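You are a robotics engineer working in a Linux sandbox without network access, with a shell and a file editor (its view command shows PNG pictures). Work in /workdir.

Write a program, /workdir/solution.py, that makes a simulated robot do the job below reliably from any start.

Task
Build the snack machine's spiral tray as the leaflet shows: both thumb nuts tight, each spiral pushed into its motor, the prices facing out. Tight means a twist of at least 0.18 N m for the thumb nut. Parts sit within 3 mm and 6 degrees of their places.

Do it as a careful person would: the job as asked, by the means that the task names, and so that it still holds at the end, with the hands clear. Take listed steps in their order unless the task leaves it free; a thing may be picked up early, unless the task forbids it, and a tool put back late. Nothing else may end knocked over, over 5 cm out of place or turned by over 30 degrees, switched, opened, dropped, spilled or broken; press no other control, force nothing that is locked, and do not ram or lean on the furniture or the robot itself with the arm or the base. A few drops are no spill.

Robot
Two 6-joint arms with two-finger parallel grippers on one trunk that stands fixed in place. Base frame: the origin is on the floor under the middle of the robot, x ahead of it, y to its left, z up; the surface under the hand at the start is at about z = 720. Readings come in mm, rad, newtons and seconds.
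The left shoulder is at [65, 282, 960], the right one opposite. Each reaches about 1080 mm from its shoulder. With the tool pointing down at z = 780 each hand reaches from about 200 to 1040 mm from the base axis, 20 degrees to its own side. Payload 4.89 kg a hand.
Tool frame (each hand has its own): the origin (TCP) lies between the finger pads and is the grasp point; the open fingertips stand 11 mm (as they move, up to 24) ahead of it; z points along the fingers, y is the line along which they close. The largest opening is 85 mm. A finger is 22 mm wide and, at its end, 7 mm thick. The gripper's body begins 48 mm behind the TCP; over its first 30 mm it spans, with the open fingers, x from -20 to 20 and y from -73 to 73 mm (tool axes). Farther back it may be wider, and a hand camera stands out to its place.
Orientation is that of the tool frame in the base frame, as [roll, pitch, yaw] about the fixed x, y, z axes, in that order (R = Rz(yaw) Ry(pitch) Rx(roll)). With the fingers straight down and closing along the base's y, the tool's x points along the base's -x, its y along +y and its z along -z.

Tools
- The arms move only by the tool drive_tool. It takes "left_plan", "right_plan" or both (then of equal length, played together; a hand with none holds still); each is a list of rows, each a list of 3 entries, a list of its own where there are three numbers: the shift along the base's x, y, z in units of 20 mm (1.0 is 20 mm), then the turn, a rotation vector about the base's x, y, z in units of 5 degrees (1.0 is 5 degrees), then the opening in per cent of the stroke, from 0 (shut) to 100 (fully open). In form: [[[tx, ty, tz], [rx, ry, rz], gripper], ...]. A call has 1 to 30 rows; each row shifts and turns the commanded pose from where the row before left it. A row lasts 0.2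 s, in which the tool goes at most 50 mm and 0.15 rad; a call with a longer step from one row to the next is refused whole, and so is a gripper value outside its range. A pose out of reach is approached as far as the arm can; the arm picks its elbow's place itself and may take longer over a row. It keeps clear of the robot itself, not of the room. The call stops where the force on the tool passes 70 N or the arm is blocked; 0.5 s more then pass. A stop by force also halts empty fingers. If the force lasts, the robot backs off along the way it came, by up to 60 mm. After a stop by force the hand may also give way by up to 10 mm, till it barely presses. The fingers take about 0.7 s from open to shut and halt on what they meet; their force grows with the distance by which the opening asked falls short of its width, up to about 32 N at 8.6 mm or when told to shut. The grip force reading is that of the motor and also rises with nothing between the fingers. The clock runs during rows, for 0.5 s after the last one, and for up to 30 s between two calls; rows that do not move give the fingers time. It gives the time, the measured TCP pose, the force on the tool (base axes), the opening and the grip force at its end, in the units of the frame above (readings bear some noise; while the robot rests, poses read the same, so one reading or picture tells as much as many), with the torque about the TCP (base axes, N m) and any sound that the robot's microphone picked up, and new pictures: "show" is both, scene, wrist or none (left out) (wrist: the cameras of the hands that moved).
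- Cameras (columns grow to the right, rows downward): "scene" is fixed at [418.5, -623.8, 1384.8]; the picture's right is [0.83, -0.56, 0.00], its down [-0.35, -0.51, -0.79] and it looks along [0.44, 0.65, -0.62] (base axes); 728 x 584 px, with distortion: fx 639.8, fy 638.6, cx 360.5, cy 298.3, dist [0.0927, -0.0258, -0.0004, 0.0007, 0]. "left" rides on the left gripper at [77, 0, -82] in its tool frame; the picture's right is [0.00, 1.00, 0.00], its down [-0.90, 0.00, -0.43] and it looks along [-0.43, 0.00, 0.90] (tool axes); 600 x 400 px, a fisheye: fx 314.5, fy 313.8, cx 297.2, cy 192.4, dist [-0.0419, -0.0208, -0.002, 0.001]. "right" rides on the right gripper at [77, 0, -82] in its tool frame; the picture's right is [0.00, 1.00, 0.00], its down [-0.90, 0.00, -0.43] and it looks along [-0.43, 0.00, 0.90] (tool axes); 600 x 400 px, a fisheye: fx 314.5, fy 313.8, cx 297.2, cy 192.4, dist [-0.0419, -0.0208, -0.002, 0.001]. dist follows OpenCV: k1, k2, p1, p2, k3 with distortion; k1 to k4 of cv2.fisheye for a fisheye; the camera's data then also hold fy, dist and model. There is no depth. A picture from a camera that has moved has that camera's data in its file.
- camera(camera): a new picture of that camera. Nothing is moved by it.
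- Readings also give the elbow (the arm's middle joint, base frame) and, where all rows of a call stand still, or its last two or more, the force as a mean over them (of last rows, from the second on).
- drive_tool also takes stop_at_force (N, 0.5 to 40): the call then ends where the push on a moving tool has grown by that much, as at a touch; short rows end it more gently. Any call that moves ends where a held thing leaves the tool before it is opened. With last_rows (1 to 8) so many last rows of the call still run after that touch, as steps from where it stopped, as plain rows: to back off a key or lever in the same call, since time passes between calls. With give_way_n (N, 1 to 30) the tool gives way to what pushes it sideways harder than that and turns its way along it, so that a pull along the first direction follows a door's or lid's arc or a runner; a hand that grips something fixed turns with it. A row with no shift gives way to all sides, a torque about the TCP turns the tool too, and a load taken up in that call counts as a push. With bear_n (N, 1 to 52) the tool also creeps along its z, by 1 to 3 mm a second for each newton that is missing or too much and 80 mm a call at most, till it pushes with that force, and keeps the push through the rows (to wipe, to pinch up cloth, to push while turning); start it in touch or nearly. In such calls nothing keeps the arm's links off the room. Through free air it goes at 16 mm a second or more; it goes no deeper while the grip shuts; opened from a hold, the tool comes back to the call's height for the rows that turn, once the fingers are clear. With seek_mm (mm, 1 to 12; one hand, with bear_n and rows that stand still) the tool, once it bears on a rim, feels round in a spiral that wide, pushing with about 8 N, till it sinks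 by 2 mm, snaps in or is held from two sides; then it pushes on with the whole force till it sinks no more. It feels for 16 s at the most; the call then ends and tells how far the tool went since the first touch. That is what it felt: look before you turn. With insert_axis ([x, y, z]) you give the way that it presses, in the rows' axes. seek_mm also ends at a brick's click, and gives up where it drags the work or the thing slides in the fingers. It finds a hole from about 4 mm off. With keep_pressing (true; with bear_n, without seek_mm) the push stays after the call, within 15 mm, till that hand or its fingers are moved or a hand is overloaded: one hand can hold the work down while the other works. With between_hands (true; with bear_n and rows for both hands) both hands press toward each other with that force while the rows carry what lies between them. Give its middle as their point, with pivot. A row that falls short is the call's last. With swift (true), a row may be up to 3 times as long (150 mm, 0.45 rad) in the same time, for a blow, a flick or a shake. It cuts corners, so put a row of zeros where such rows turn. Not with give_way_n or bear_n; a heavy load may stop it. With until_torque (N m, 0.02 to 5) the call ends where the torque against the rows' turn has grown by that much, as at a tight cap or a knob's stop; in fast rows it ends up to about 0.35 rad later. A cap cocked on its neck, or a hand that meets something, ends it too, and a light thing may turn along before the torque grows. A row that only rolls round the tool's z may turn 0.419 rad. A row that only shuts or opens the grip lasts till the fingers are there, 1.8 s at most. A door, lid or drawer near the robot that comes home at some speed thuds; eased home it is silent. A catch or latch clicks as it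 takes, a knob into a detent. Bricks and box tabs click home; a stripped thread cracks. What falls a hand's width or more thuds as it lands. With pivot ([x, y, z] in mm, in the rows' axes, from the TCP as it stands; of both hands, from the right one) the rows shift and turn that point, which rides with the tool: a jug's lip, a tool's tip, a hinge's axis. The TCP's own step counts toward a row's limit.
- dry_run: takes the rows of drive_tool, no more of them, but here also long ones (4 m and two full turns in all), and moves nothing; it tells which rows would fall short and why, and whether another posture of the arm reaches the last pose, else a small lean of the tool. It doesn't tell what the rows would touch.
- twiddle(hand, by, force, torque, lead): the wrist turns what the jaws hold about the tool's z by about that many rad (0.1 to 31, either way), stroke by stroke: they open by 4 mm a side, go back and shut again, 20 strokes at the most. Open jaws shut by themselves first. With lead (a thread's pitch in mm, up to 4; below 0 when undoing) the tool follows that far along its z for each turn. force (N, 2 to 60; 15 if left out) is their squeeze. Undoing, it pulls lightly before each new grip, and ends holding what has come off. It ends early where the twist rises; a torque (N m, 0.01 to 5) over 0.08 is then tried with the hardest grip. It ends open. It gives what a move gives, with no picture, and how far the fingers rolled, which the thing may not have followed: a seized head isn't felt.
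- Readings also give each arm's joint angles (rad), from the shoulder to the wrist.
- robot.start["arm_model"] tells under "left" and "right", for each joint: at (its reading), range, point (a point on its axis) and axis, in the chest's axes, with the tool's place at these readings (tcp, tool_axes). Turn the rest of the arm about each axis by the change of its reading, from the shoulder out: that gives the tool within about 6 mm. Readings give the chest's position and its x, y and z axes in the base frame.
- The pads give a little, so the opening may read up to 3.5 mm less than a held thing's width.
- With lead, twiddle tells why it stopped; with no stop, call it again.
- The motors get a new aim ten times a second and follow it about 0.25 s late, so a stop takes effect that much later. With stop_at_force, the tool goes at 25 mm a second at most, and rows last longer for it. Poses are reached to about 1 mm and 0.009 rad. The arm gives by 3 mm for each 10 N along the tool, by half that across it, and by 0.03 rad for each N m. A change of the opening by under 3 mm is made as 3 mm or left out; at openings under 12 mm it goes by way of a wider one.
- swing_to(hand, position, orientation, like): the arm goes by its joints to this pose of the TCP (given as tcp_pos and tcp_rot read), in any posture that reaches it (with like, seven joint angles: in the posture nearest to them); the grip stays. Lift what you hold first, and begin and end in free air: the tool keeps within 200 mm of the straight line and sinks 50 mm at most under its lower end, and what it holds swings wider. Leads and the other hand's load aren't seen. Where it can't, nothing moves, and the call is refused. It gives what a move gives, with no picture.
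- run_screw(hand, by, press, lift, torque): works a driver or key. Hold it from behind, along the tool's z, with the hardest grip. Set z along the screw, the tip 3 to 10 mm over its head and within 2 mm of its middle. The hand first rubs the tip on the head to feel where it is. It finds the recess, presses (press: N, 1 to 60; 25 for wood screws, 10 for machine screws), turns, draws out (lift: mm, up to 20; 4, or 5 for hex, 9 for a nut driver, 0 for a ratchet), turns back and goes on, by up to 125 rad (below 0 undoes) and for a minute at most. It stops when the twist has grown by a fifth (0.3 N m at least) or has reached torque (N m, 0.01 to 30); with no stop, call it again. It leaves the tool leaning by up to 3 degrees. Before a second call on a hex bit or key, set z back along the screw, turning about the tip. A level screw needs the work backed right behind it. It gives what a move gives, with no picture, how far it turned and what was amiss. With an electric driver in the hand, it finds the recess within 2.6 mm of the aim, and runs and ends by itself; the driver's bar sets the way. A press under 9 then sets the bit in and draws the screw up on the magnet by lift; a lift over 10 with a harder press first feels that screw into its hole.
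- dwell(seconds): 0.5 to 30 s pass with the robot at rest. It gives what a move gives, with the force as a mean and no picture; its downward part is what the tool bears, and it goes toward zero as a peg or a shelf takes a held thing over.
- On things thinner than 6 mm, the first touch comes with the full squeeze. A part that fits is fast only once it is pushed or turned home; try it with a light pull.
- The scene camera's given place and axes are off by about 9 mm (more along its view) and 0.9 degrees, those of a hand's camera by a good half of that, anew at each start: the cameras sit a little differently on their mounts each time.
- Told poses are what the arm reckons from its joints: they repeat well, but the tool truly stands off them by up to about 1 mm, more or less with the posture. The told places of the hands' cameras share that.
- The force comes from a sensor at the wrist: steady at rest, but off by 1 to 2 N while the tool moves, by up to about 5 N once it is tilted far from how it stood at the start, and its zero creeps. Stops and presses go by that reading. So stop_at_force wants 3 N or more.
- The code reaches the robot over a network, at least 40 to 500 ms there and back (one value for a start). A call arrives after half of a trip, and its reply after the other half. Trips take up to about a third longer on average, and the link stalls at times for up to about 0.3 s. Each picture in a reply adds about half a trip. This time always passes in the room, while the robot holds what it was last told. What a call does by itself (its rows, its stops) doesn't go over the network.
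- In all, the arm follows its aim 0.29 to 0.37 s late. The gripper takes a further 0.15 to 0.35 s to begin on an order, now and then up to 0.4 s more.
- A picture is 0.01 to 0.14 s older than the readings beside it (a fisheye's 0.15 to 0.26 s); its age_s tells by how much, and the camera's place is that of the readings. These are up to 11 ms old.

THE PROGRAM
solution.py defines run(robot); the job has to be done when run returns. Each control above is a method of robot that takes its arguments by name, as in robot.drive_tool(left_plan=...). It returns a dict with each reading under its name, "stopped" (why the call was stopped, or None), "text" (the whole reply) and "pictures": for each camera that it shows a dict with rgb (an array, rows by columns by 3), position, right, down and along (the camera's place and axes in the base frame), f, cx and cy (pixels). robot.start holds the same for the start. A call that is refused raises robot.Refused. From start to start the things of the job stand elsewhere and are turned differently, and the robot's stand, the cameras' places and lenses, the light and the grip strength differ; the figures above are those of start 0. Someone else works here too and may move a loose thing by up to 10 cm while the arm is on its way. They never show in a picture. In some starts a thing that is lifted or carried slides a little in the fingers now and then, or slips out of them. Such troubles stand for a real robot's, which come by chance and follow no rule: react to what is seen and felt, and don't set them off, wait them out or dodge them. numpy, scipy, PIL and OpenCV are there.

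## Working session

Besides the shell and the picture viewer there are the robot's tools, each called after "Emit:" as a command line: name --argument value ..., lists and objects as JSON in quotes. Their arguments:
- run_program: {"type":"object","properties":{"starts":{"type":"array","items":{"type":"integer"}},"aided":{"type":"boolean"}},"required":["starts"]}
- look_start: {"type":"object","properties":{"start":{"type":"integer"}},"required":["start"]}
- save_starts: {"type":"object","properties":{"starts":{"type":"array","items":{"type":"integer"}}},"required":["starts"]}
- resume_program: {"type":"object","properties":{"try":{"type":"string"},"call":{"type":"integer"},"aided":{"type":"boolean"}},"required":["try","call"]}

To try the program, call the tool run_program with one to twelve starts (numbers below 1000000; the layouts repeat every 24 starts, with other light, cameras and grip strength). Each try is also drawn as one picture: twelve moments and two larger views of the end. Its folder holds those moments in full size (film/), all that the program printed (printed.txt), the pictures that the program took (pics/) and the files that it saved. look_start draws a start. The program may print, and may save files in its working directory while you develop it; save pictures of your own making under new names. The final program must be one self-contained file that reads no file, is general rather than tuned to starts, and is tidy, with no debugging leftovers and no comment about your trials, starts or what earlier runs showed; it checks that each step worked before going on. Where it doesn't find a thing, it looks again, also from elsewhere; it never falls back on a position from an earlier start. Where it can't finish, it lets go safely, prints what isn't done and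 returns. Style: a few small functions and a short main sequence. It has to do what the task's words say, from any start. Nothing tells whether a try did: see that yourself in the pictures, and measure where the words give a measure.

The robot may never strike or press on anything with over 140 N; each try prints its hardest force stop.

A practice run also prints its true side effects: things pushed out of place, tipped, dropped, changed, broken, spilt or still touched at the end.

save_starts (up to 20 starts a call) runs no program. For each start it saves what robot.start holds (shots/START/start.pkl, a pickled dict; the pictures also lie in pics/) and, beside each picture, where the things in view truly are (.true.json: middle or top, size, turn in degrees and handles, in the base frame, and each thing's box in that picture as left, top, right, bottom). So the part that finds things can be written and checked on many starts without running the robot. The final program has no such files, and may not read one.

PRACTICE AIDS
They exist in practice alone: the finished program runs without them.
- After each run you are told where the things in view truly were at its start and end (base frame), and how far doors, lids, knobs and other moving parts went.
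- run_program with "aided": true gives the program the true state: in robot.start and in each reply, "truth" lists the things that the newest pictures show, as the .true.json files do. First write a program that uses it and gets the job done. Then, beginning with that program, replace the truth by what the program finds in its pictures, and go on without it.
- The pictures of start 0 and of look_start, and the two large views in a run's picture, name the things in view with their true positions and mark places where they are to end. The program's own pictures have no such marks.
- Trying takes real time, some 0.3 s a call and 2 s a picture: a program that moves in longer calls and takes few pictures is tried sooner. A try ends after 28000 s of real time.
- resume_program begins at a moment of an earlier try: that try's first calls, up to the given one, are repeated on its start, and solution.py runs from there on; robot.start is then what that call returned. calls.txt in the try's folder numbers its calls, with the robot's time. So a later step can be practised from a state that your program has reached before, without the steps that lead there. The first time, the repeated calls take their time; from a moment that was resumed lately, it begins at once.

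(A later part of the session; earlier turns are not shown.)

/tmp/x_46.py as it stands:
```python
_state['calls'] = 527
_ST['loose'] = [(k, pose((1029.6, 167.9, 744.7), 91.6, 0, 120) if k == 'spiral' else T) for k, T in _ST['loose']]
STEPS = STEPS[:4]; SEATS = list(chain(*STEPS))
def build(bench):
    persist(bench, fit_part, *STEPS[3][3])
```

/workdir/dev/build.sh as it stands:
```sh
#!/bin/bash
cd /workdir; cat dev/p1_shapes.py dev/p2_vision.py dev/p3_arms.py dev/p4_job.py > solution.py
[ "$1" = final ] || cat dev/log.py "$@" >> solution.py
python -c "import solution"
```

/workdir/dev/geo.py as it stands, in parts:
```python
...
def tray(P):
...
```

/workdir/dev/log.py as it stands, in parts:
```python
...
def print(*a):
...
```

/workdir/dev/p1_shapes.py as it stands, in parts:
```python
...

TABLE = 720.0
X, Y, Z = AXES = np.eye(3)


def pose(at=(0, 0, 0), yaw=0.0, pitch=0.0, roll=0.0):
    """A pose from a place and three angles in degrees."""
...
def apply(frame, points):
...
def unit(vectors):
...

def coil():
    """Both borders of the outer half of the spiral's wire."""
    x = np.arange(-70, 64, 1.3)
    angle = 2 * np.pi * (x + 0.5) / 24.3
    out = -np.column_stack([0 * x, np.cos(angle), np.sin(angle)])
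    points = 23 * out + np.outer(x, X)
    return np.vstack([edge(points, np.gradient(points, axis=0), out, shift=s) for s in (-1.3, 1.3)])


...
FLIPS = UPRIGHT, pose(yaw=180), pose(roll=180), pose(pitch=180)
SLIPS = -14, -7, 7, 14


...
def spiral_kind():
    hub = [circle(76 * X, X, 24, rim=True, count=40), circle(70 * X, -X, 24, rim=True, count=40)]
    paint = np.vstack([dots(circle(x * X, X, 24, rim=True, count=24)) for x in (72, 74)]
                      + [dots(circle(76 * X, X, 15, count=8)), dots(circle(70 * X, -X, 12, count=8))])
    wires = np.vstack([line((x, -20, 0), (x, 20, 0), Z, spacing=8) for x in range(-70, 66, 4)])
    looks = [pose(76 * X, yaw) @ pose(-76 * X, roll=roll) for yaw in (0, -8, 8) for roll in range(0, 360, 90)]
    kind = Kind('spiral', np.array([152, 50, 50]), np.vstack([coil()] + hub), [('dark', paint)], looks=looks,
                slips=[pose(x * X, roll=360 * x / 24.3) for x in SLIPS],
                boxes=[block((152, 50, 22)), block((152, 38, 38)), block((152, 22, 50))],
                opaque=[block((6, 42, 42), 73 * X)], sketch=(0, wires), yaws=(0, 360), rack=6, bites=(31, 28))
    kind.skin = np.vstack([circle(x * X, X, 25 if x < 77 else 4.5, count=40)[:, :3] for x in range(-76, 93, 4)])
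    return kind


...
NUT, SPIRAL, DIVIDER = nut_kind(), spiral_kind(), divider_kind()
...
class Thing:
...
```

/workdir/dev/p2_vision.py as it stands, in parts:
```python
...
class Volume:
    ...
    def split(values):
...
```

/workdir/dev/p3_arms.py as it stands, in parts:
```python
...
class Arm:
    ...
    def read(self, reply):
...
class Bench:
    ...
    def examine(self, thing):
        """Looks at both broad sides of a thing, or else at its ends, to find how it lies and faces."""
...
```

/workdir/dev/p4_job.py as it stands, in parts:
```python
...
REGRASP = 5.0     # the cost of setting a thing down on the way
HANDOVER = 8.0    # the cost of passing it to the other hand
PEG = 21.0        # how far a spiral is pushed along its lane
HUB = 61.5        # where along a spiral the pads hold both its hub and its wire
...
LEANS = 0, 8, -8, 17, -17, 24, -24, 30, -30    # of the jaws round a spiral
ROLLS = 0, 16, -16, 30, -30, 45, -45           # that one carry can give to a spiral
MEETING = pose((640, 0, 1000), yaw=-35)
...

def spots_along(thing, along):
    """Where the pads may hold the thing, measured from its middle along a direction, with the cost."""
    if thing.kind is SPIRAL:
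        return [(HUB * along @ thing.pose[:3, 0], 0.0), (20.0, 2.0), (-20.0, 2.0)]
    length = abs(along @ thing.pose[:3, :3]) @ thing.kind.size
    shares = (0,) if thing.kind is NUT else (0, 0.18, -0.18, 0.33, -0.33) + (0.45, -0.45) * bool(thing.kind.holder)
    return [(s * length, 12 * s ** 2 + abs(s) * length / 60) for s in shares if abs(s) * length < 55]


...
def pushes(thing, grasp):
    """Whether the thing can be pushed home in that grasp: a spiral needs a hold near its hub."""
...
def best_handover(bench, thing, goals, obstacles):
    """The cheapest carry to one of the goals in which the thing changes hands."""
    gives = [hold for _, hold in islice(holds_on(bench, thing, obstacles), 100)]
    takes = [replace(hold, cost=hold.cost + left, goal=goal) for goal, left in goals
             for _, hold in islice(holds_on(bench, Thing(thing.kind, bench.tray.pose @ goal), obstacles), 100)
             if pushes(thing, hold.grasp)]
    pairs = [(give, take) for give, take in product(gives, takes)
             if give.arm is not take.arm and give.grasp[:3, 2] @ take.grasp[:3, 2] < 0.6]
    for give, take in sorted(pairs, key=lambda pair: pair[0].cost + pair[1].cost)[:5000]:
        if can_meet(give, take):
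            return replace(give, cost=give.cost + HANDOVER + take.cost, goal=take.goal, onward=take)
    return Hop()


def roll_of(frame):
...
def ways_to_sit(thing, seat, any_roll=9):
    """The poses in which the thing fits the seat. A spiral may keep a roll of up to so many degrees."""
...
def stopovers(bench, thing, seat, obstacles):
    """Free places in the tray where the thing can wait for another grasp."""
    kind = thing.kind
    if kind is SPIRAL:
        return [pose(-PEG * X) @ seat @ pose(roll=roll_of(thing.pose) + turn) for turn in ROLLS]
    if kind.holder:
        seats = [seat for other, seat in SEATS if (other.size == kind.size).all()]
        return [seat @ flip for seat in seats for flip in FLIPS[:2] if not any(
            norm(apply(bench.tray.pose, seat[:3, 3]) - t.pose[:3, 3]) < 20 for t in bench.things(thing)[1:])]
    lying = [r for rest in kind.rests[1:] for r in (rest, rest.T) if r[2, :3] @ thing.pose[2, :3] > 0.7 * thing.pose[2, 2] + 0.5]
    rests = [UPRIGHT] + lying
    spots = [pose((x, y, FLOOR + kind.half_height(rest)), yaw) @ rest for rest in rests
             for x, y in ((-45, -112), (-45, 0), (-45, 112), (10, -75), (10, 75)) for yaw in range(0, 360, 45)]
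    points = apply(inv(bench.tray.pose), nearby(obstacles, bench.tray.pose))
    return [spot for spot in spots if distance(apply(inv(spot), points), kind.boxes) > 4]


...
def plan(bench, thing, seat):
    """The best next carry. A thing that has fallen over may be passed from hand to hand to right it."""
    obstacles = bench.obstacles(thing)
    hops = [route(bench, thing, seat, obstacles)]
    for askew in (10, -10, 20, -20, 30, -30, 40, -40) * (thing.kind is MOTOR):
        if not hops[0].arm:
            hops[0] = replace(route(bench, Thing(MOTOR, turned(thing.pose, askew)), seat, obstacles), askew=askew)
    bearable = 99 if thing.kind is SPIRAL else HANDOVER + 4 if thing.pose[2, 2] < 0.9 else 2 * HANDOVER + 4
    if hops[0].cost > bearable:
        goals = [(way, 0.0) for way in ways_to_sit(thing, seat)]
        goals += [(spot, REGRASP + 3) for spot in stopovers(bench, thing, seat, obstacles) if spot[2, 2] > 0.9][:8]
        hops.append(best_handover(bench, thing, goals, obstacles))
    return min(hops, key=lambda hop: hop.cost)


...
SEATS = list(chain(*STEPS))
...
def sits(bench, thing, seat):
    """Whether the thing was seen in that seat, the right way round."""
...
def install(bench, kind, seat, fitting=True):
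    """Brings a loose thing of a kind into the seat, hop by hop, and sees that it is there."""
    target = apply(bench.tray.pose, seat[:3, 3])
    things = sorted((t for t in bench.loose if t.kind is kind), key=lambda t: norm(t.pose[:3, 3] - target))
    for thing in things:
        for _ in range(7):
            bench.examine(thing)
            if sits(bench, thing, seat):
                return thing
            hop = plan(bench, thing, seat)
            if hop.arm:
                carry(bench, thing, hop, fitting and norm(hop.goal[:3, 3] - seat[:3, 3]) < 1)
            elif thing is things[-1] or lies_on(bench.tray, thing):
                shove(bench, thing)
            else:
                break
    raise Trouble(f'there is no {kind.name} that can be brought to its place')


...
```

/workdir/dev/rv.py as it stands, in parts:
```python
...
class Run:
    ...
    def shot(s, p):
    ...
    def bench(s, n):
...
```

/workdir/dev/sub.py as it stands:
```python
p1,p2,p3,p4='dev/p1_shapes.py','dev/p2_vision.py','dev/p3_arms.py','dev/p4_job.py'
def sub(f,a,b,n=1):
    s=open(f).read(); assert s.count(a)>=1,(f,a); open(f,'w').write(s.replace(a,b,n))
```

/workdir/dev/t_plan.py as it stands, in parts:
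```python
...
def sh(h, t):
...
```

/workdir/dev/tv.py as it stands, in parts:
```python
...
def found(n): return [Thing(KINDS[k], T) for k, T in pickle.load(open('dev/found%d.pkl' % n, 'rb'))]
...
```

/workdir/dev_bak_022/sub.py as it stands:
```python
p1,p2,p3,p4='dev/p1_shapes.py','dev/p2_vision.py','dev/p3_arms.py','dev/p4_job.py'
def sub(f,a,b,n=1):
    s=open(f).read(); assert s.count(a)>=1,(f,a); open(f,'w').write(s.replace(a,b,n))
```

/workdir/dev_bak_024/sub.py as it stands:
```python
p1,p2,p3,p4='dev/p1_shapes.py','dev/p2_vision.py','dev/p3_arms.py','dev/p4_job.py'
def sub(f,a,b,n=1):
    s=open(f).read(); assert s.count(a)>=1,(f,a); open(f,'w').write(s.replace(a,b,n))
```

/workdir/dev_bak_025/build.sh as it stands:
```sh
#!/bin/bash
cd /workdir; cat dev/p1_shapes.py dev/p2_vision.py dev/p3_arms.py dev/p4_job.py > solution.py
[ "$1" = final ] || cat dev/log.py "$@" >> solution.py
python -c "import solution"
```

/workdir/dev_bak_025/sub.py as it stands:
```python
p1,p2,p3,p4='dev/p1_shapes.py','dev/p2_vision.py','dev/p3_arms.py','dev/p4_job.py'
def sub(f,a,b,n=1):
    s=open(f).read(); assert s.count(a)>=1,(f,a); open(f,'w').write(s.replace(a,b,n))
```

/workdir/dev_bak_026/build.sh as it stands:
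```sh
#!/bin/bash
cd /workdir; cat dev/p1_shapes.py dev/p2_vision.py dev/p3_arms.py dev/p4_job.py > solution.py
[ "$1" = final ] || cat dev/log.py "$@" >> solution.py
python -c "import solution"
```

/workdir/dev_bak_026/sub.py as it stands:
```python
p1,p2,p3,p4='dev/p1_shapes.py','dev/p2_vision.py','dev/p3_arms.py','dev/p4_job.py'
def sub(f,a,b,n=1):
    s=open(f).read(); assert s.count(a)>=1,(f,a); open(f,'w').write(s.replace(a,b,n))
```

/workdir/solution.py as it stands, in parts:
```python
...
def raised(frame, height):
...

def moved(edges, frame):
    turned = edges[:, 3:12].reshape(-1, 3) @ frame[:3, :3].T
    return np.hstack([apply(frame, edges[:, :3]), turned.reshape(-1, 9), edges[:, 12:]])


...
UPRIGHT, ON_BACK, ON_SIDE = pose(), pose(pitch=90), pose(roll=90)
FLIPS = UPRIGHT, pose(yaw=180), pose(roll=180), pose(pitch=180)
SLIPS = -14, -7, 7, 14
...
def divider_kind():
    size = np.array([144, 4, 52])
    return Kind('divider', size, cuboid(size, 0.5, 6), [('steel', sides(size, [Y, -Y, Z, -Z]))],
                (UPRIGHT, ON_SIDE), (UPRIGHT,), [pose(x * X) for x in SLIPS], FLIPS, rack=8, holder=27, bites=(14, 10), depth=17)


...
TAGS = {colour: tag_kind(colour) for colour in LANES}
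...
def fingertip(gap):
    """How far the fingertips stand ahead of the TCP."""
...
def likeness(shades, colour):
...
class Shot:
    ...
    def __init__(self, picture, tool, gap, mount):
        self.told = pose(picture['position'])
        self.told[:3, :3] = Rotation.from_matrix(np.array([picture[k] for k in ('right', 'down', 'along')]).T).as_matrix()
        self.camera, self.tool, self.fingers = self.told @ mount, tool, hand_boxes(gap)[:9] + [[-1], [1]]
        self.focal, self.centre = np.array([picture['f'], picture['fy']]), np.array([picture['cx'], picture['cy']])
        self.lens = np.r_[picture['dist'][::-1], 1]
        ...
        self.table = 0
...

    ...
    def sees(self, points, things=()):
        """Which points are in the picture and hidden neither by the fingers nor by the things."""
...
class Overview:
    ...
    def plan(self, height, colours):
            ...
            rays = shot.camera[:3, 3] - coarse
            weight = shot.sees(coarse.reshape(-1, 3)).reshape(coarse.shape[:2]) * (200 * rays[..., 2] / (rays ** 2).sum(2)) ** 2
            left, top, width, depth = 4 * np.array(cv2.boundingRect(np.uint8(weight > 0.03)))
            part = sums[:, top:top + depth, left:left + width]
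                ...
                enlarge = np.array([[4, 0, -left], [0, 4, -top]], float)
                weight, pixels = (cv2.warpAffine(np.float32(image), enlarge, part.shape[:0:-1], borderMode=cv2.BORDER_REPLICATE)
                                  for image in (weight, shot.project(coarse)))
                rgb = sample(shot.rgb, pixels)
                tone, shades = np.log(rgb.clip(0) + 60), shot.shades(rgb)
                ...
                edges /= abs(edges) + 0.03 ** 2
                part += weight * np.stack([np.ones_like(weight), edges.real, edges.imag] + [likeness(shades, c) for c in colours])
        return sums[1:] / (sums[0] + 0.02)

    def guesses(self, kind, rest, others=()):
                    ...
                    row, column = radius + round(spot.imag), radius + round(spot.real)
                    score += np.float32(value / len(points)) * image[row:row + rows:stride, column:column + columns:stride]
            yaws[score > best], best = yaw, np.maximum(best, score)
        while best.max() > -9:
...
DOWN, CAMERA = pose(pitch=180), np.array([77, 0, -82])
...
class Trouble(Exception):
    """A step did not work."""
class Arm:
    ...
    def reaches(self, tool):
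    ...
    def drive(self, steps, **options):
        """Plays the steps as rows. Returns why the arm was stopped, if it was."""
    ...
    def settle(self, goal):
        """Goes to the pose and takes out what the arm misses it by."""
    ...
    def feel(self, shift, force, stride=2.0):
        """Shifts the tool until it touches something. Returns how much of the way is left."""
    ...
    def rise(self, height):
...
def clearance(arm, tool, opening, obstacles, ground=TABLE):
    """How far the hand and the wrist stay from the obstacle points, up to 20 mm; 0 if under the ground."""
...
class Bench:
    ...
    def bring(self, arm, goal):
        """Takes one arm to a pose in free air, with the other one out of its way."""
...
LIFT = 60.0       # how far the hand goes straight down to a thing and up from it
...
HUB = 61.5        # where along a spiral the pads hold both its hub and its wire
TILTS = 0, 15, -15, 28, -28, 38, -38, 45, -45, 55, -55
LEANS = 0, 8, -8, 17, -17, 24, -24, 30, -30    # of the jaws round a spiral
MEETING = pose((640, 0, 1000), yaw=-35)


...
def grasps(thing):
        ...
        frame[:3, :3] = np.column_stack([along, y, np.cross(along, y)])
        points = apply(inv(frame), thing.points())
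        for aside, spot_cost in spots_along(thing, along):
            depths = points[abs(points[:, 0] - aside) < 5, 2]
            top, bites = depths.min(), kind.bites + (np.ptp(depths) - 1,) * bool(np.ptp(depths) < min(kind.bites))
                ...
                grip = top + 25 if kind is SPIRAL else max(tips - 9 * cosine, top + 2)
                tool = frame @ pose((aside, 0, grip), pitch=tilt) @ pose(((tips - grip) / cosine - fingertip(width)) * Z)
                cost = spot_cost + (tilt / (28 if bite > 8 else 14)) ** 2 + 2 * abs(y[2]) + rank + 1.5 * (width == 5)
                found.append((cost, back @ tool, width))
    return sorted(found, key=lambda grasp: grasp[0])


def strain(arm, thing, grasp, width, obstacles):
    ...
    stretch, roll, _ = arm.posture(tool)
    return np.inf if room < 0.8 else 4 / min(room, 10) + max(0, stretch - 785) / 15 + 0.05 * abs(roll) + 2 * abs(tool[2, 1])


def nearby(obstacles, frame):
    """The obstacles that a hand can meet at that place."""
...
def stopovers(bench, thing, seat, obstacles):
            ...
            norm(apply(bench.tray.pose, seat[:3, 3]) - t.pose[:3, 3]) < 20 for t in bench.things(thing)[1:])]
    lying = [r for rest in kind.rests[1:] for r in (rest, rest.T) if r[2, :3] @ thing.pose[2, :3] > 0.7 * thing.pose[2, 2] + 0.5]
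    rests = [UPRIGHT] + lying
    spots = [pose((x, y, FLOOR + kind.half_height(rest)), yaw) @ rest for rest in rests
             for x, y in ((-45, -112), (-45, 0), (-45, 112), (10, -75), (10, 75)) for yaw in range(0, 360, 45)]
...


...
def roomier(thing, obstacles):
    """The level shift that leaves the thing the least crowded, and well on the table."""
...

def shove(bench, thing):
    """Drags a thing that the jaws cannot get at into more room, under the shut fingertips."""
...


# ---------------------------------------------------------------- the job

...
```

```bash
cd /workdir && python - <<'P'
exec(open('dev/sub.py').read())
sub(p4, "    bearable = 99 if thing.kind is SPIRAL else HANDOVER + 4 if thing.pose[2, 2] < 0.9 else 2 * HANDOVER + 4\n    if hops[0].cost > bearable:",
 "    if hops[0].cost > (HANDOVER + 4 if thing.pose[2, 2] < 0.9 and thing.kind is not SPIRAL else 3 * HANDOVER):")
sub(p4, """        goals += [(spot, REGRASP + 3) for spot in stopovers(bench, thing, seat, obstacles) if spot[2, 2] > 0.9][:8]
""", """        goals += [(spot, REGRASP + 3) for spot in stopovers(bench, thing, seat, obstacles) if spot[2, 2] > 0.99][:8]
""")
sub(p4, """        return [pose(-PEG * X) @ seat @ pose(roll=roll_of(thing.pose) + turn) for turn in ROLLS]
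""", """        return [pose(-PEG * X) @ seat @ pose(roll=roll) for roll in np.r_[0, roll_of(thing.pose) + ROLLS]]
""")
sub(p4, "ROLLS = 0, 16, -16, 30, -30, 45, -45           # that", "ROLLS = np.array([0, 16, -16, 30, -30, 45, -45])    # that")
sub(p4, "             if pushes(thing, hold.grasp)]", "             if left or pushes(thing, hold.grasp)]")
P
cat > dev/t_roll2.py <<'P'
exec(open('dev/t_roll.py').read().split("for s in sys")[0])
b = Run('026_start46').bench(10); t = [t for t in b.loose if t.kind is SPIRAL][0]
for r in map(int, sys.argv[1:]):
  for P in (b.tray.pose @ pose(-PEG * X) @ SEATS[10][1], pose((1029.6, 167.9, 744.7), 91.6)):
    t.pose = P @ pose(roll=r); t0 = time.time(); h = plan(b, t, SEATS[10][1])
    print(r, sh(h, t), 'roll', roll_of(h.goal).round(), '%.0fs' % (time.time() - t0), flush=True)
P
(python dev/t_roll2.py 180 135 90 45 > /tmp/a.txt &  python dev/t_roll2.py -135 -90 -60 -30 > /tmp/b.txt; wait; cat /tmp/a.txt /tmp/b.txt)
```

```text
180 12.5 r w50 at [-20.  -0. -15.] z [-0. -0. -1.] goal [   0.7 -112.5   31. ] y0 >> l w50 at [57.  0. 17.] z(own) [ 0.26 -0.   -0.97] roll 0.0 9s
180 17.2 l w50 at [ 15. -10. -17.] z [ 0.48  0.27 -0.84] goal [   0.7 -112.5   31. ] y0 >> r w50 at [57.  0. 17.] z(own) [ 0.26 -0.   -0.97] roll 0.0 4s
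135 12.4 l w50 at [ 20.  10. -10.] z [ 0.  0. -1.] goal [   0.7 -112.5   31. ] y0 >> r w50 at [57.  0. 17.] z(own) [ 0.26 -0.   -0.97] roll 0.0 8s
135 17.2 l w50 at [ 15.   5. -19.] z [ 0.48  0.27 -0.84] goal [   0.7 -112.5   31. ] y0 >> r w50 at [57.  0. 17.] z(own) [ 0.26 -0.   -0.97] roll 0.0 4s
90 12.4 l w50 at [-20.  15.  -0.] z [-0.  0. -1.] goal [   0.7 -112.5   31. ] y0 >> r w50 at [57.  0. 17.] z(own) [ 0.26 -0.   -0.97] roll 0.0 8s
90 17.2 l w50 at [ 15.  17. -10.] z [ 0.48  0.27 -0.84] goal [   0.7 -112.5   31. ] y0 >> r w50 at [57.  0. 17.] z(own) [ 0.26 -0.   -0.97] roll 0.0 4s
45 21.9 l w50 at [56. 12. 16.] z [ 0.26  0.13 -0.96] goal [ -20.3 -112.5   31. ] y0 roll 29.0 5s
45 14.9 l w50 at [67. 19.  5.] z [ 0.49 -0.25 -0.84] goal [   0.7 -112.5   31. ] y0 >> r w50 at [52.  0. 18.] z(own) [ 0.47 -0.   -0.88] roll 0.0 5s
-135 12.4 l w50 at [ 20. -10. -10.] z [-0.  0. -1.] goal [   0.7 -112.5   31. ] y0 >> r w50 at [57.  0. 17.] z(own) [ 0.26 -0.   -0.97] roll 0.0 8s
-135 16.8 l w50 at [ 81. -19.  -5.] z [ 0.37 -0.7  -0.61] goal [   0.7 -112.5   31. ] y0 >> r w50 at [52.  0. 18.] z(own) [ 0.47 -0.   -0.88] roll 0.0 4s
-90 12.4 l w50 at [-20. -15.   0.] z [-0.  0. -1.] goal [   0.7 -112.5   31. ] y0 >> r w50 at [57.  0. 17.] z(own) [ 0.26 -0.   -0.97] roll 0.0 8s
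-90 14.3 l w50 at [ 71. -16.   7.] z [ 0.37 -0.46 -0.81] goal [   0.7 -112.5   31. ] y0 >> r w50 at [57.  0. 17.] z(own) [ 0.26 -0.   -0.97] roll 0.0 4s
-60 13.4 r w50 at [ 67. -18.   7.] z [-0.26  0.14 -0.96] goal [   0.7 -112.5   31. ] y0 >> l w50 at [52.  0. 18.] z(own) [ 0.47 -0.   -0.88] roll 0.0 8s
-60 23.3 l w50 at [ 56. -10.  17.] z [ 0.48  0.27 -0.84] goal [ -20.3 -112.5   31. ] y0 roll -30.0 1s
-30 16.9 l w50 at [56. -7. 18.] z [ 0.26 -0.14 -0.96] goal [ -20.3 -112.5   31. ] y0 roll -14.0 6s
-30 5.3 l w50 at [56.  0. 20.] z [ 0.48  0.27 -0.84] goal [   0.7 -112.5   31. ] y0 roll 0.0 1s
```

```bash
cd /workdir && dev/resume.sh runs/026_start46 10 /tmp/x_46.py
```

```text
call 675
```

Emit:
resume_program --try "026_start46" --call 529

```text
start 46: the program ran to its end; ended at 1888 s after 172 calls; force stops 0; side effects: none; picture: runs/028_start46/film.png
truly, at the start (base frame, mm): spiral tray middle [892.0, 191.0, 763.0], turned -92.0 degrees; spiral motor middle [959.0, -277.0, 748.0], turned -103.0 degrees; spiral motor middle [691.0, -242.0, 748.0], turned 2.0 degrees; spiral motor middle [785.0, -83.0, 748.0], turned 91.0 degrees; spiral motor middle [847.0, -13.0, 748.0], turned -158.0 degrees; clamp bar middle [715.0, 148.0, 726.0], turned -91.0 degrees; wire spiral middle [721.0, 476.0, 750.0], turned -180.0 degrees; wire spiral middle [801.0, 476.0, 750.0], turned -180.0 degrees; wire spiral middle [881.0, 476.0, 750.0], turned -180.0 degrees; wire spiral middle [1109.0, 429.0, 744.0], turned 73.0 degrees; lane divider middle [659.0, -100.0, 754.0], turned 2.0 degrees; lane divider middle [694.0, -99.0, 754.0], turned 2.0 degrees; lane divider middle [729.0, -98.0, 754.0], turned 2.0 degrees; blue price tag middle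 [946.0, -59.0, 744.0], turned -112.0 degrees; purple price tag middle [950.0, -158.0, 744.0], turned -112.0 degrees; orange price tag middle [913.0, -143.0, 744.0], turned -112.0 degrees
truly, at the end (base frame, mm): spiral tray middle [697.0, 191.0, 763.0], turned -91.0 degrees; spiral motor middle [789.0, 77.0, 754.0], turned -91.0 degrees; spiral motor middle [791.0, 151.0, 754.0], turned -91.0 degrees; spiral motor middle [793.0, 226.0, 754.0], turned -91.0 degrees; spiral motor middle [794.0, 301.0, 754.0], turned -91.0 degrees; clamp bar middle [792.0, 189.0, 788.0], turned -91.0 degrees; wire spiral middle [707.0, 304.0, 750.0], turned -91.0 degrees; wire spiral middle [705.0, 228.0, 750.0], turned -91.0 degrees; wire spiral middle [704.0, 154.0, 750.0], turned -92.0 degrees; wire spiral middle [702.0, 76.0, 751.0], turned -90.0 degrees; lane divider middle [659.0, -100.0, 754.0], turned 2.0 degrees; lane divider middle [694.0, -99.0, 754.0], turned 2.0 degrees; lane divider middle [729.0, -98.0, 754.0], turned 2.0 degrees; blue price tag middle [946.0, -59.0, 744.0], turned -112.0 degrees; purple price tag middle [950.0, -158.0, 744.0], turned -112.0 degrees; orange price tag middle [913.0, -143.0, 744.0], turned -112.0 degrees
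Trouble: the left arm did not arrive (stopped in row 3 (left hand): the held thing left the tool; the commanded pose is now the measured one).
Trouble: something is in the way of the fingers.
The tray is built.
```

```bash
cd /workdir; grep -v "^    " runs/028_start46/log.txt | cut -c1-230 | head -60
```

```text
1451 c528 p0 read  taken 
1451 c529 p0 read  taken 
1451 c529 p0 === install spiral [   0.7 -112.5   31. ]
1461 c534 p2 examine (spiral[1029.5  168.   744.3] y91.5 up-0.42 r115, 0.62) moved [-0.1  0.1 -0.4  0.2 -5.2 -0.1]
1461 c534 p2 plan hop 17.3 left w50 goal[   0.7 -112.5   31. ] y0 >> hop 1.4 right w50 goal[   0.7 -112.5   31. ] y0 at [57.  0. 17.] tilt 33 at [ 14.7  11.5 -16.3] [4s]
1472 c536 p3 spiral above 0.60 [ 0.4  0.3  0.   0.   0.  -0.2]
1479 c541 p3 settle [1001.1  182.3  793.7] err [-0.4  0.7 -0.7  0.1  0.1 -0.1] 
1482 c542 p3 feel [ 18.3   0.5 -31.6] left 0.3 F [ 1.4 -1.   0.8] M [ 7. 22. 18.] gap 59.3 
1486 c544 p3 jaws gap 45.6 F [-0.5  0.6  6.5] 
1487 c545 p3 read stopped in row 3 (left hand): the held thing left the tool; the commanded pose is now the   
1488 c546 p3 jaws gap 0.0 F [ 1.3 -1.1  0.1] 
1488 c546 p3 put_down spiral[1031.2  168.1  744.3] y91.3 up-0.42 r115 
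Trouble: the left arm did not arrive (stopped in row 3 (left hand): the held thing left the tool; the commanded pose is now the measured one).
1527 c571 p14 tray tra 0.73 [-0.  -0.   0.2 -0.  -0.   0. ]; tra 0.74 [-0.1 -0.   0.3 -0.  -0.   0. ]; tra 0.74 [-0.2  0.   0.2 -0.  -0.   0. ] tray[695.2 191.2 720.3] y-1.2 up1.00
1562 c581 p18 search (spiral[958.1  88.5 842.2] y175.2 up0.98 r-6, 0.31) [21s]
1562 c581 p18 survey 
1562 c581 p18 === install spiral [   0.7 -112.5   31. ]
1596 c585 p20 examine (spiral[1033.7  166.2  744.5] y84.6 up-0.66 r131, 0.64) moved [  0.6  -0.2   0.6  -1.3 -10.2   0.4]
1596 c585 p20 plan hop 15.8 left w50 goal[   0.7 -112.5   31. ] y0 >> hop 1.4 right w50 goal[   0.7 -112.5   31. ] y0 at [57. -0. 17.] tilt 33 at [-14.7   6.5 -18.9] [4s]
1604 c587 p21 spiral above 0.47 [-0.6 -0.3  0.   0.  -0.   0. ]
1606 c588 p21 settle [1003.4  153.9  794. ] err [ 0.2  0.2 -0.5  0.2  0.1 -0.1] 
1609 c589 p21 feel [ 18.2  -1.7 -31.6] left 0.7 F [ 0.8 -0.3  0.3] M [ 0. 11.  1.] gap 59.3 
1612 c591 p21 jaws gap 47.5 F [ 1.1 -0.5  1.3] 
1627 c596 p23 in_hand spi 0.40 [ 0. -0. -0.  0.  0. -0.]; spi 0.45 [ 0.8 -0.2  1.3 -0.   0.8  0.1]; ..19..; spi 0.37 [-0.2  0.  -0.7  0.   0.1 -0.1]; spi 0.38 [ 0.3 -1.  -4.1 -0.   0.5  0. ]; spi 0.39 [-0.8  0.6  0.1  0.  -0.4 -0.
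1634 c601 p23 settle [662.2 -66.6 999.3] err [-0.8 -0.3 -0.   0.3 -0.2 -0.3] 
1637 c602 p23 feel [21.4 30.5 -6.1] left 2.2 F [-3.9 -6.  -1.5] M [-18.  -9. -27.] gap 60.0 
1643 c605 p23 jaws gap 43.3 F [ 0.  -0.7  0.2] 
1662 c612 p23 settle [1021.   152.   772.5] err [ 0.   0.   0.9  0.1  0.3 -0.1] 
1663 c613 p23 feel [ -0.   -0.  -16.9] left 16.3 F [ 1.6 -0.5  2. ] M [23. 13. -5.] gap 43.3 
1663 c613 p23 put_down spiral[1033.1  165.9  744.5] y84.6 up-0.66 r131 
Trouble: something is in the way of the fingers.
1703 c638 p34 tray tra 0.74 [0.  0.  0.2 0.  0.  0. ]; tra 0.75 [ 0.2  0.1 -0.   0.  -0.   0. ]; tra 0.75 [ 0.2  0.1 -0.   0.  -0.   0. ] tray[695.4 191.3 720. ] y-1.2 up1.00
1738 c648 p38 search (spiral[1024.8  160.7  744.3] y93.0 up-0.69 r133, 0.63) [23s]
1738 c648 p38 survey 
1738 c648 p38 === install spiral [   0.7 -112.5   31. ]
1772 c652 p40 examine (spiral[1025.1  160.5  744.7] y93.1 up-0.64 r130, 0.62) moved [ 0.3 -0.3  0.6  0.1 -4.9  0.1]
1772 c652 p40 plan hop 13.8 left w50 goal[   0.7 -112.5   31. ] y0 >> hop 1.4 right w50 goal[   0.7 -112.5   31. ] y0 at [57.  0. 17.] tilt 28 at [ 24.5   7.4 -15.3] [5s]
1785 c655 p41 spiral above 0.59 [-0.3  0.7  0.   0.   0.  -0.3]
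1792 c660 p41 settle [1001.6  184.5  794. ] err [-0.2  0.4  0.   0.1  0.1  0.4] 
1795 c661 p41 feel [ 15.1   0.8 -33.9] left -0.2 F [1.2 0.8 0.2] M [-12.  16. -11.] gap 59.3 
1799 c663 p41 jaws gap 47.1 F [ 1.6 -0.2  3.2] 
1818 c669 p43 in_hand spi 0.61 [ 0.   1.   0.   0.  -0.1  0.2]; spi 0.62 [-0.   0.8 -0.3  0.1 -0.5  0.4]; spi 0.62 [-0.1  0.6 -0.8  0.2 -0.6  0.6] 
1825 c674 p43 settle [ 666.4  -63.3 1021.4] err [ 0.8  0.6  0.1  0.5 -0.  -0.2] 
1828 c675 p43 feel [21.3 28.1 -7.8] left 0.8 F [-0.4 -0.2 -1.1] M [ -2. -19. -21.] gap 59.3 
1831 c677 p43 jaws gap 49.8 F [-0.1  0.7  1.1] 
1847 c683 p44 sight spi 0.59 [-0.  -0.4  0.   0.   0.   0. ]; spi 0.61 [-0.3  0.5  2.3  0.  -1.   0.2]; spi 0.63 [ 0.4 -0.1  3.4 -0.  -1.7 -0.2]; tra 0.66 [-0.   0.   0.3  0.  -0.  -0. ]; tra 0.66 [ 0.   0.1  0.3 -0.  -0.  -0.1]; 
1850 c685 p45 sight spi 0.57 [ 0.  -1.   0.   0.  -0.   0.1]; spi 0.62 [-0.8 -0.6  2.2  0.  -1.4  0.1]; ..7..; tra 0.56 [-0.   0.   0.2 -0.  -0.   0. ]; tra 0.55 [-0.9  0.1  0.3 -0.1  0.  -0.1]; tra 0.42 [-4.7  2.4  0.2  0.   0.  
1859 c690 p45 settle [729.1  79.2 779.2] err [ 0.5 -0.3  0.3  0.  -0.4  0. ] 
1861 c691 p45 feel [ -0.   -0.  -16.3] left 4.3 F [-0.2  0.3  0.6] M [-8. -7. -6.] gap 49.8 
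1868 c693 p45 feel [33.  -0.7  0. ] left 11.4 F [-1.3 -0.4  0.5] M [-9. -8. -9.] gap 49.8 
1881 c699 p47 tray tra 0.65 [ 0.  -0.   0.3  0.1  0.1  0. ]; tra 0.65 [ 0.5 -0.   0.4  0.1  0.1 -0.1]; tra 0.65 [ 0.2  0.   0.1  0.1  0.1 -0.1] tray[696.  191.3 720.4] y-1.4 up1.00
1881 c699 p47 examine (spiral[693.5  76.1 750.8] y0.0 up0.99 r7, 0.62) moved [-0.5 -2.7 -0.4  6.6  0.   1.3]
The tray is built.
```

```bash
cd /workdir && python - <<'P'
exec(open('dev/sub.py').read())
sub(p1, "SLIPS = -14, -7, 7, 14\n", "SLIPS = -14, -7, 7, 14\n")
sub(p1, '''def coil():
    """Both borders of the outer half of the spiral's wire."""
    x = np.arange(-70, 64, 1.3)
    angle = 2 * np.pi * (x + 0.5) / 24.3
    out = -np.column_stack([0 * x, np.cos(angle), np.sin(angle)])
    points = 23 * out + np.outer(x, X)
''', '''def coil():
    """Both borders of the outer half of the spiral's wire."""
    x = np.arange(-70, 64, 1.3)
    angle = 2 * np.pi * x / PITCH
    out = -np.column_stack([0 * x, np.cos(angle), np.sin(angle)])
    points = 23 * out + np.outer(x - 0.5, X)
''')
sub(p1, "TABLE = 720.0\n", "TABLE = 720.0\nPITCH = 24.3    # of a spiral's wire\n")
sub(p1, "roll=360 * x / 24.3", "roll=360 * x / PITCH")
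sub(p4, '''def spots_along(thing, along):
    """Where the pads may hold the thing, measured from its middle along a direction, with the cost."""
    if thing.kind is SPIRAL:
        return [(HUB * along @ thing.pose[:3, 0], 0.0), (20.0, 2.0), (-20.0, 2.0)]
''', '''def spots_along(thing, along, closing):
    """Where the pads may hold the thing, measured from its middle along a direction, with the cost."""
    if thing.kind is SPIRAL:
        # Away from the hub, each pad has to meet the wire well inside its edges.
        turns = np.arctan2(*(closing @ thing.pose[:3, 2:0:-1])) / (2 * np.pi)
        wire = PITCH * (0.5 + (turns + 0.23) % 0.5)
        return [(x * along @ thing.pose[:3, 0], cost) for x, cost in ((HUB, 0), (wire, 2), (wire - 1.5 * PITCH, 2))]
''')
sub(p4, "spots_along(thing, along):\n            depths", "spots_along(thing, along, y):\n            depths")
sub(p4, '''        for _ in range(7):
            bench.examine(thing)
            if sits(bench, thing, seat):
                return thing
            hop = plan(bench, thing, seat)
''', '''        for hops in range(7):
            bench.examine(thing)
            if sits(bench, thing, seat):
                return thing
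            hop = plan(bench, thing, seat if hops < 4 else ways_to_sit(thing, seat, 180)[0])
''')
P
python - <<'P'
exec(open('/workdir/dev/rv.py').read())
for r in (0,45,115,180,-100):
    t=Thing(SPIRAL,pose((800,0,745),30,0,r)); y=unit(np.cross(Z,t.pose[:3,0]))
    for s in (1,-1):
        al=unit(np.cross(Z,s*y)); sp=[x*al@t.pose[:3,0] for x,_ in spots_along(t,al,s*y)]
        P=apply(t.pose,coil()[:,:3])-t.pose[:3,3]; x=P@t.pose[:3,0]; c=abs(P@y)>22.7
        print(r,np.round(sp,1),np.unique(x[c].round())[3:14])
P
awk 'length>120{print FILENAME": "FNR": "length}' dev/p*.py; python -m pyflakes --version 2>&1 | head -1
```

```text
0 [ 61.5  17.7 -18.7] [-25.  -0.  11.  24.  36.  48.  61.]
0 [ 61.5  17.7 -18.7] [-25.  -0.  11.  24.  36.  48.  61.]
45 [ 61.5  14.7 -21.7] [-28. -16.   9.  20.  33.  45.  57.]
45 [ 61.5  14.7 -21.7] [-28. -16.   9.  20.  33.  45.  57.]
115 [ 61.5  22.1 -14.3] [-20.  -8.   4.  17.  28.  40.  53.]
115 [ 61.5  22.1 -14.3] [-20.  -8.   4.  17.  28.  40.  53.]
180 [ 61.5  17.7 -18.7] [-25.  -0.  11.  24.  36.  48.  61.]
180 [ 61.5  17.7 -18.7] [-25.  -0.  11.  24.  36.  48.  61.]
-100 [ 61.5  12.3 -24.1] [-30. -19.  -6.   6.  18.  31.  43.  54.]
-100 [ 61.5  12.3 -24.1] [-30. -19.  -6.   6.  18.  31.  43.  54.]
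dev/p1_shapes.py: 306: 129
dev/p2_vision.py: 40: 122
dev/p2_vision.py: 179: 128
dev/p2_vision.py: 184: 128
dev/p2_vision.py: 191: 130
dev/p2_vision.py: 216: 123
dev/p4_job.py: 66: 121
dev/p4_job.py: 79: 124
dev/p4_job.py: 168: 129
dev/p4_job.py: 399: 130
python3.13: No module named pyflakes
```

```bash
cd /workdir && python - <<'P'
exec(open('dev/sub.py').read())
sub(p1, """                (UPRIGHT, ON_SIDE), (UPRIGHT,), [pose(x * X) for x in SLIPS], FLIPS, rack=8, holder=27, bites=(14, 10), depth=17)""",
"""                (UPRIGHT, ON_SIDE), (UPRIGHT,), [pose(x * X) for x in SLIPS], FLIPS,
                rack=8, holder=27, bites=(14, 10), depth=17)""")
sub(p2, """        self.told = pose(picture['position'])
        self.told[:3, :3] = Rotation.from_matrix(np.array([picture[k] for k in ('right', 'down', 'along')]).T).as_matrix()
""", """        self.told, axes = pose(picture['position']), np.array([picture[k] for k in ('right', 'down', 'along')])
        self.told[:3, :3] = Rotation.from_matrix(axes.T).as_matrix()
""")
sub(p2, """            weight = shot.sees(coarse.reshape(-1, 3)).reshape(coarse.shape[:2]) * (200 * rays[..., 2] / (rays ** 2).sum(2)) ** 2
""", """            seen = shot.sees(coarse.reshape(-1, 3)).reshape(coarse.shape[:2])
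            weight = seen * (200 * rays[..., 2] / (rays ** 2).sum(2)) ** 2
""")
sub(p2, """                weight, pixels = (cv2.warpAffine(np.float32(image), enlarge, part.shape[:0:-1], borderMode=cv2.BORDER_REPLICATE)
""", """                weight, pixels = (cv2.warpAffine(np.float32(image), enlarge, part.shape[:0:-1],
                                                 borderMode=cv2.BORDER_REPLICATE)
""")
sub(p2, """                part += weight * np.stack([np.ones_like(weight), edges.real, edges.imag] + [likeness(shades, c) for c in colours])
""", """                paints = [likeness(shades, colour) for colour in colours]
                part += weight * np.stack([np.ones_like(weight), edges.real, edges.imag, *paints])
""")
sub(p2, """                    score += np.float32(value / len(points)) * image[row:row + rows:stride, column:column + columns:stride]
""", """                    window = image[row:row + rows:stride, column:column + columns:stride]
                    score += np.float32(value / len(points)) * window
""")
sub(p4, """                tool = frame @ pose((aside, 0, grip), pitch=tilt) @ pose(((tips - grip) / cosine - fingertip(width)) * Z)
                cost = spot_cost + (tilt / (28 if bite > 8 else 14)) ** 2 + 2 * abs(y[2]) + rank + 1.5 * (width == 5)
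                found.append((cost, back @ tool, width))
""", """                ahead = (tips - grip) / cosine - fingertip(width)
                tool = frame @ pose((aside, 0, grip), pitch=tilt) @ pose(ahead * Z)
                cost = plain + spot_cost + rank + (tilt / (28 if bite > 8 else 14)) ** 2
                found.append((cost, back @ tool, width))
""")
sub(p4, """        points = apply(inv(frame), thing.points())
        for aside, spot_cost""", """        points = apply(inv(frame), thing.points())
        plain = 2 * abs(y[2]) + 1.5 * (kind in TAGS.values() and width == kind.size.min())
        for aside, spot_cost""")
sub(p4, """    return np.inf if room < 0.8 else 4 / min(room, 10) + max(0, stretch - 785) / 15 + 0.05 * abs(roll) + 2 * abs(tool[2, 1])
""", """    awkward = max(0, stretch - 785) / 15 + 0.05 * abs(roll) + 2 * abs(tool[2, 1])
    return np.inf if room < 0.8 else 4 / min(room, 10) + awkward
""")
sub(p4, """    lying = [r for rest in kind.rests[1:] for r in (rest, rest.T) if r[2, :3] @ thing.pose[2, :3] > 0.7 * thing.pose[2, 2] + 0.5]
    rests = [UPRIGHT] + lying
""", """    up, lying = thing.pose[2, :3], [way for rest in kind.rests[1:] for way in (rest, rest.T)]
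    rests = [UPRIGHT] + [rest for rest in lying if rest[2, :3] @ up > 0.7 * up[2] + 0.5]
""")
old = open(p4).read(); a = old.index("def shove(bench, thing):"); b = old.index("# ---------------------------------------------------------------- the job")
new = '''def ways_to_shove(bench, thing):
    """Yields an arm, its tool with the shut fingertips on the thing, and a shift into more room."""
    obstacles, points = nearby(bench.obstacles(thing), thing.pose), thing.points()
    length = thing.pose[:3, thing.kind.size.argmax()] * thing.kind.size.max()
    tops = [np.r_[spot[:2], points[norm((points - spot)[:, :2], axis=1) < 10, 2].max() + fingertip(0)]
            for spot in thing.pose[:3, 3] + np.outer((0, 0.25, -0.25), length)]
    for shift, top in product(roomier(thing, obstacles)[:6], tops):
        tools = [(arm, pose(top, yaw) @ DOWN) for arm, yaw in product(bench.arms, range(0, 360, 30))]
        rooms = [min(clearance(arm, pose(share * shift) @ tool, 0, obstacles) for share in (0, 0.5, 1))
                 * arm.reaches(pose(shift + LIFT * Z) @ tool) for arm, tool in tools]
        if max(rooms) > 1.5:
            yield *tools[np.argmax(rooms)], shift


def shove(bench, thing):
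    """Drags a thing that the jaws cannot get at into more room."""
    if (way := next(ways_to_shove(bench, thing), None)) is None:
        raise Trouble(f'the {thing.kind.name} is out of reach')
    arm, tool, shift = way
    arm.opening = 0
    bench.bring(arm, raised(tool, LIFT))
    arm.settle(raised(tool, 8))
    arm.feel(-16 * Z, 4)
    arm.drive([np.r_[shift / 10, 0, 0, 0]] * 10, bear_n=6)
    arm.rise(LIFT)
    thing.pose = pose(shift) @ thing.pose


'''
open(p4,'w').write(old[:a]+new+old[b:])
sub(p1, '''def moved(edges, frame):
    turned = edges[:, 3:12].reshape(-1, 3) @ frame[:3, :3].T
    return np.hstack([apply(frame, edges[:, :3]), turned.reshape(-1, 9), edges[:, 12:]])''', '''def moved(edges, frame):
    vectors = edges[:, 3:12].reshape(-1, 3) @ frame[:3, :3].T
    return np.hstack([apply(frame, edges[:, :3]), vectors.reshape(-1, 9), edges[:, 12:]])''')
sub(p4, '''TILTS = 0, 15, -15, 28, -28, 38, -38, 45, -45, 55, -55
LEANS = 0, 8, -8, 17, -17, 24, -24, 30, -30    # of the jaws round a spiral
ROLLS = np.array([0, 16, -16, 30, -30, 45, -45])    # that one carry can give to a spiral
''', '''TILTS = 0, 15, -15, 28, -28, 38, -38, 45, -45, 55, -55    # of the hand about the line along which it closes
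LEANS = 0, 8, -8, 17, -17, 24, -24, 30, -30               # of the jaws round a spiral
ROLLS = np.array([0, 16, -16, 30, -30, 45, -45])          # that one carry can give to a spiral
''')
P
awk 'length>120{print FILENAME": "FNR": "length}' dev/p*.py; dev/build.sh final; python - <<'P'
import ast,re
src=open('/workdir/solution.py').read(); t=ast.parse(src)
names=[]
for n in ast.walk(t):
    if isinstance(n,(ast.FunctionDef,ast.ClassDef)): names.append(n.name)
    if isinstance(n,(ast.Import,ast.ImportFrom)): names+= [a.asname or a.name for a in n.names]
for n in t.body:
    if isinstance(n,ast.Assign): names+=[x.id for g in n.targets for x in ast.walk(g) if isinstance(x,ast.Name)]
print([n for n in set(names) if len(re.findall(r'\b%s\b'%n,src))<2], len(src.split('\n')))
P
dev/build.sh
```

```text
['run', '__post_init__'] 1693
```

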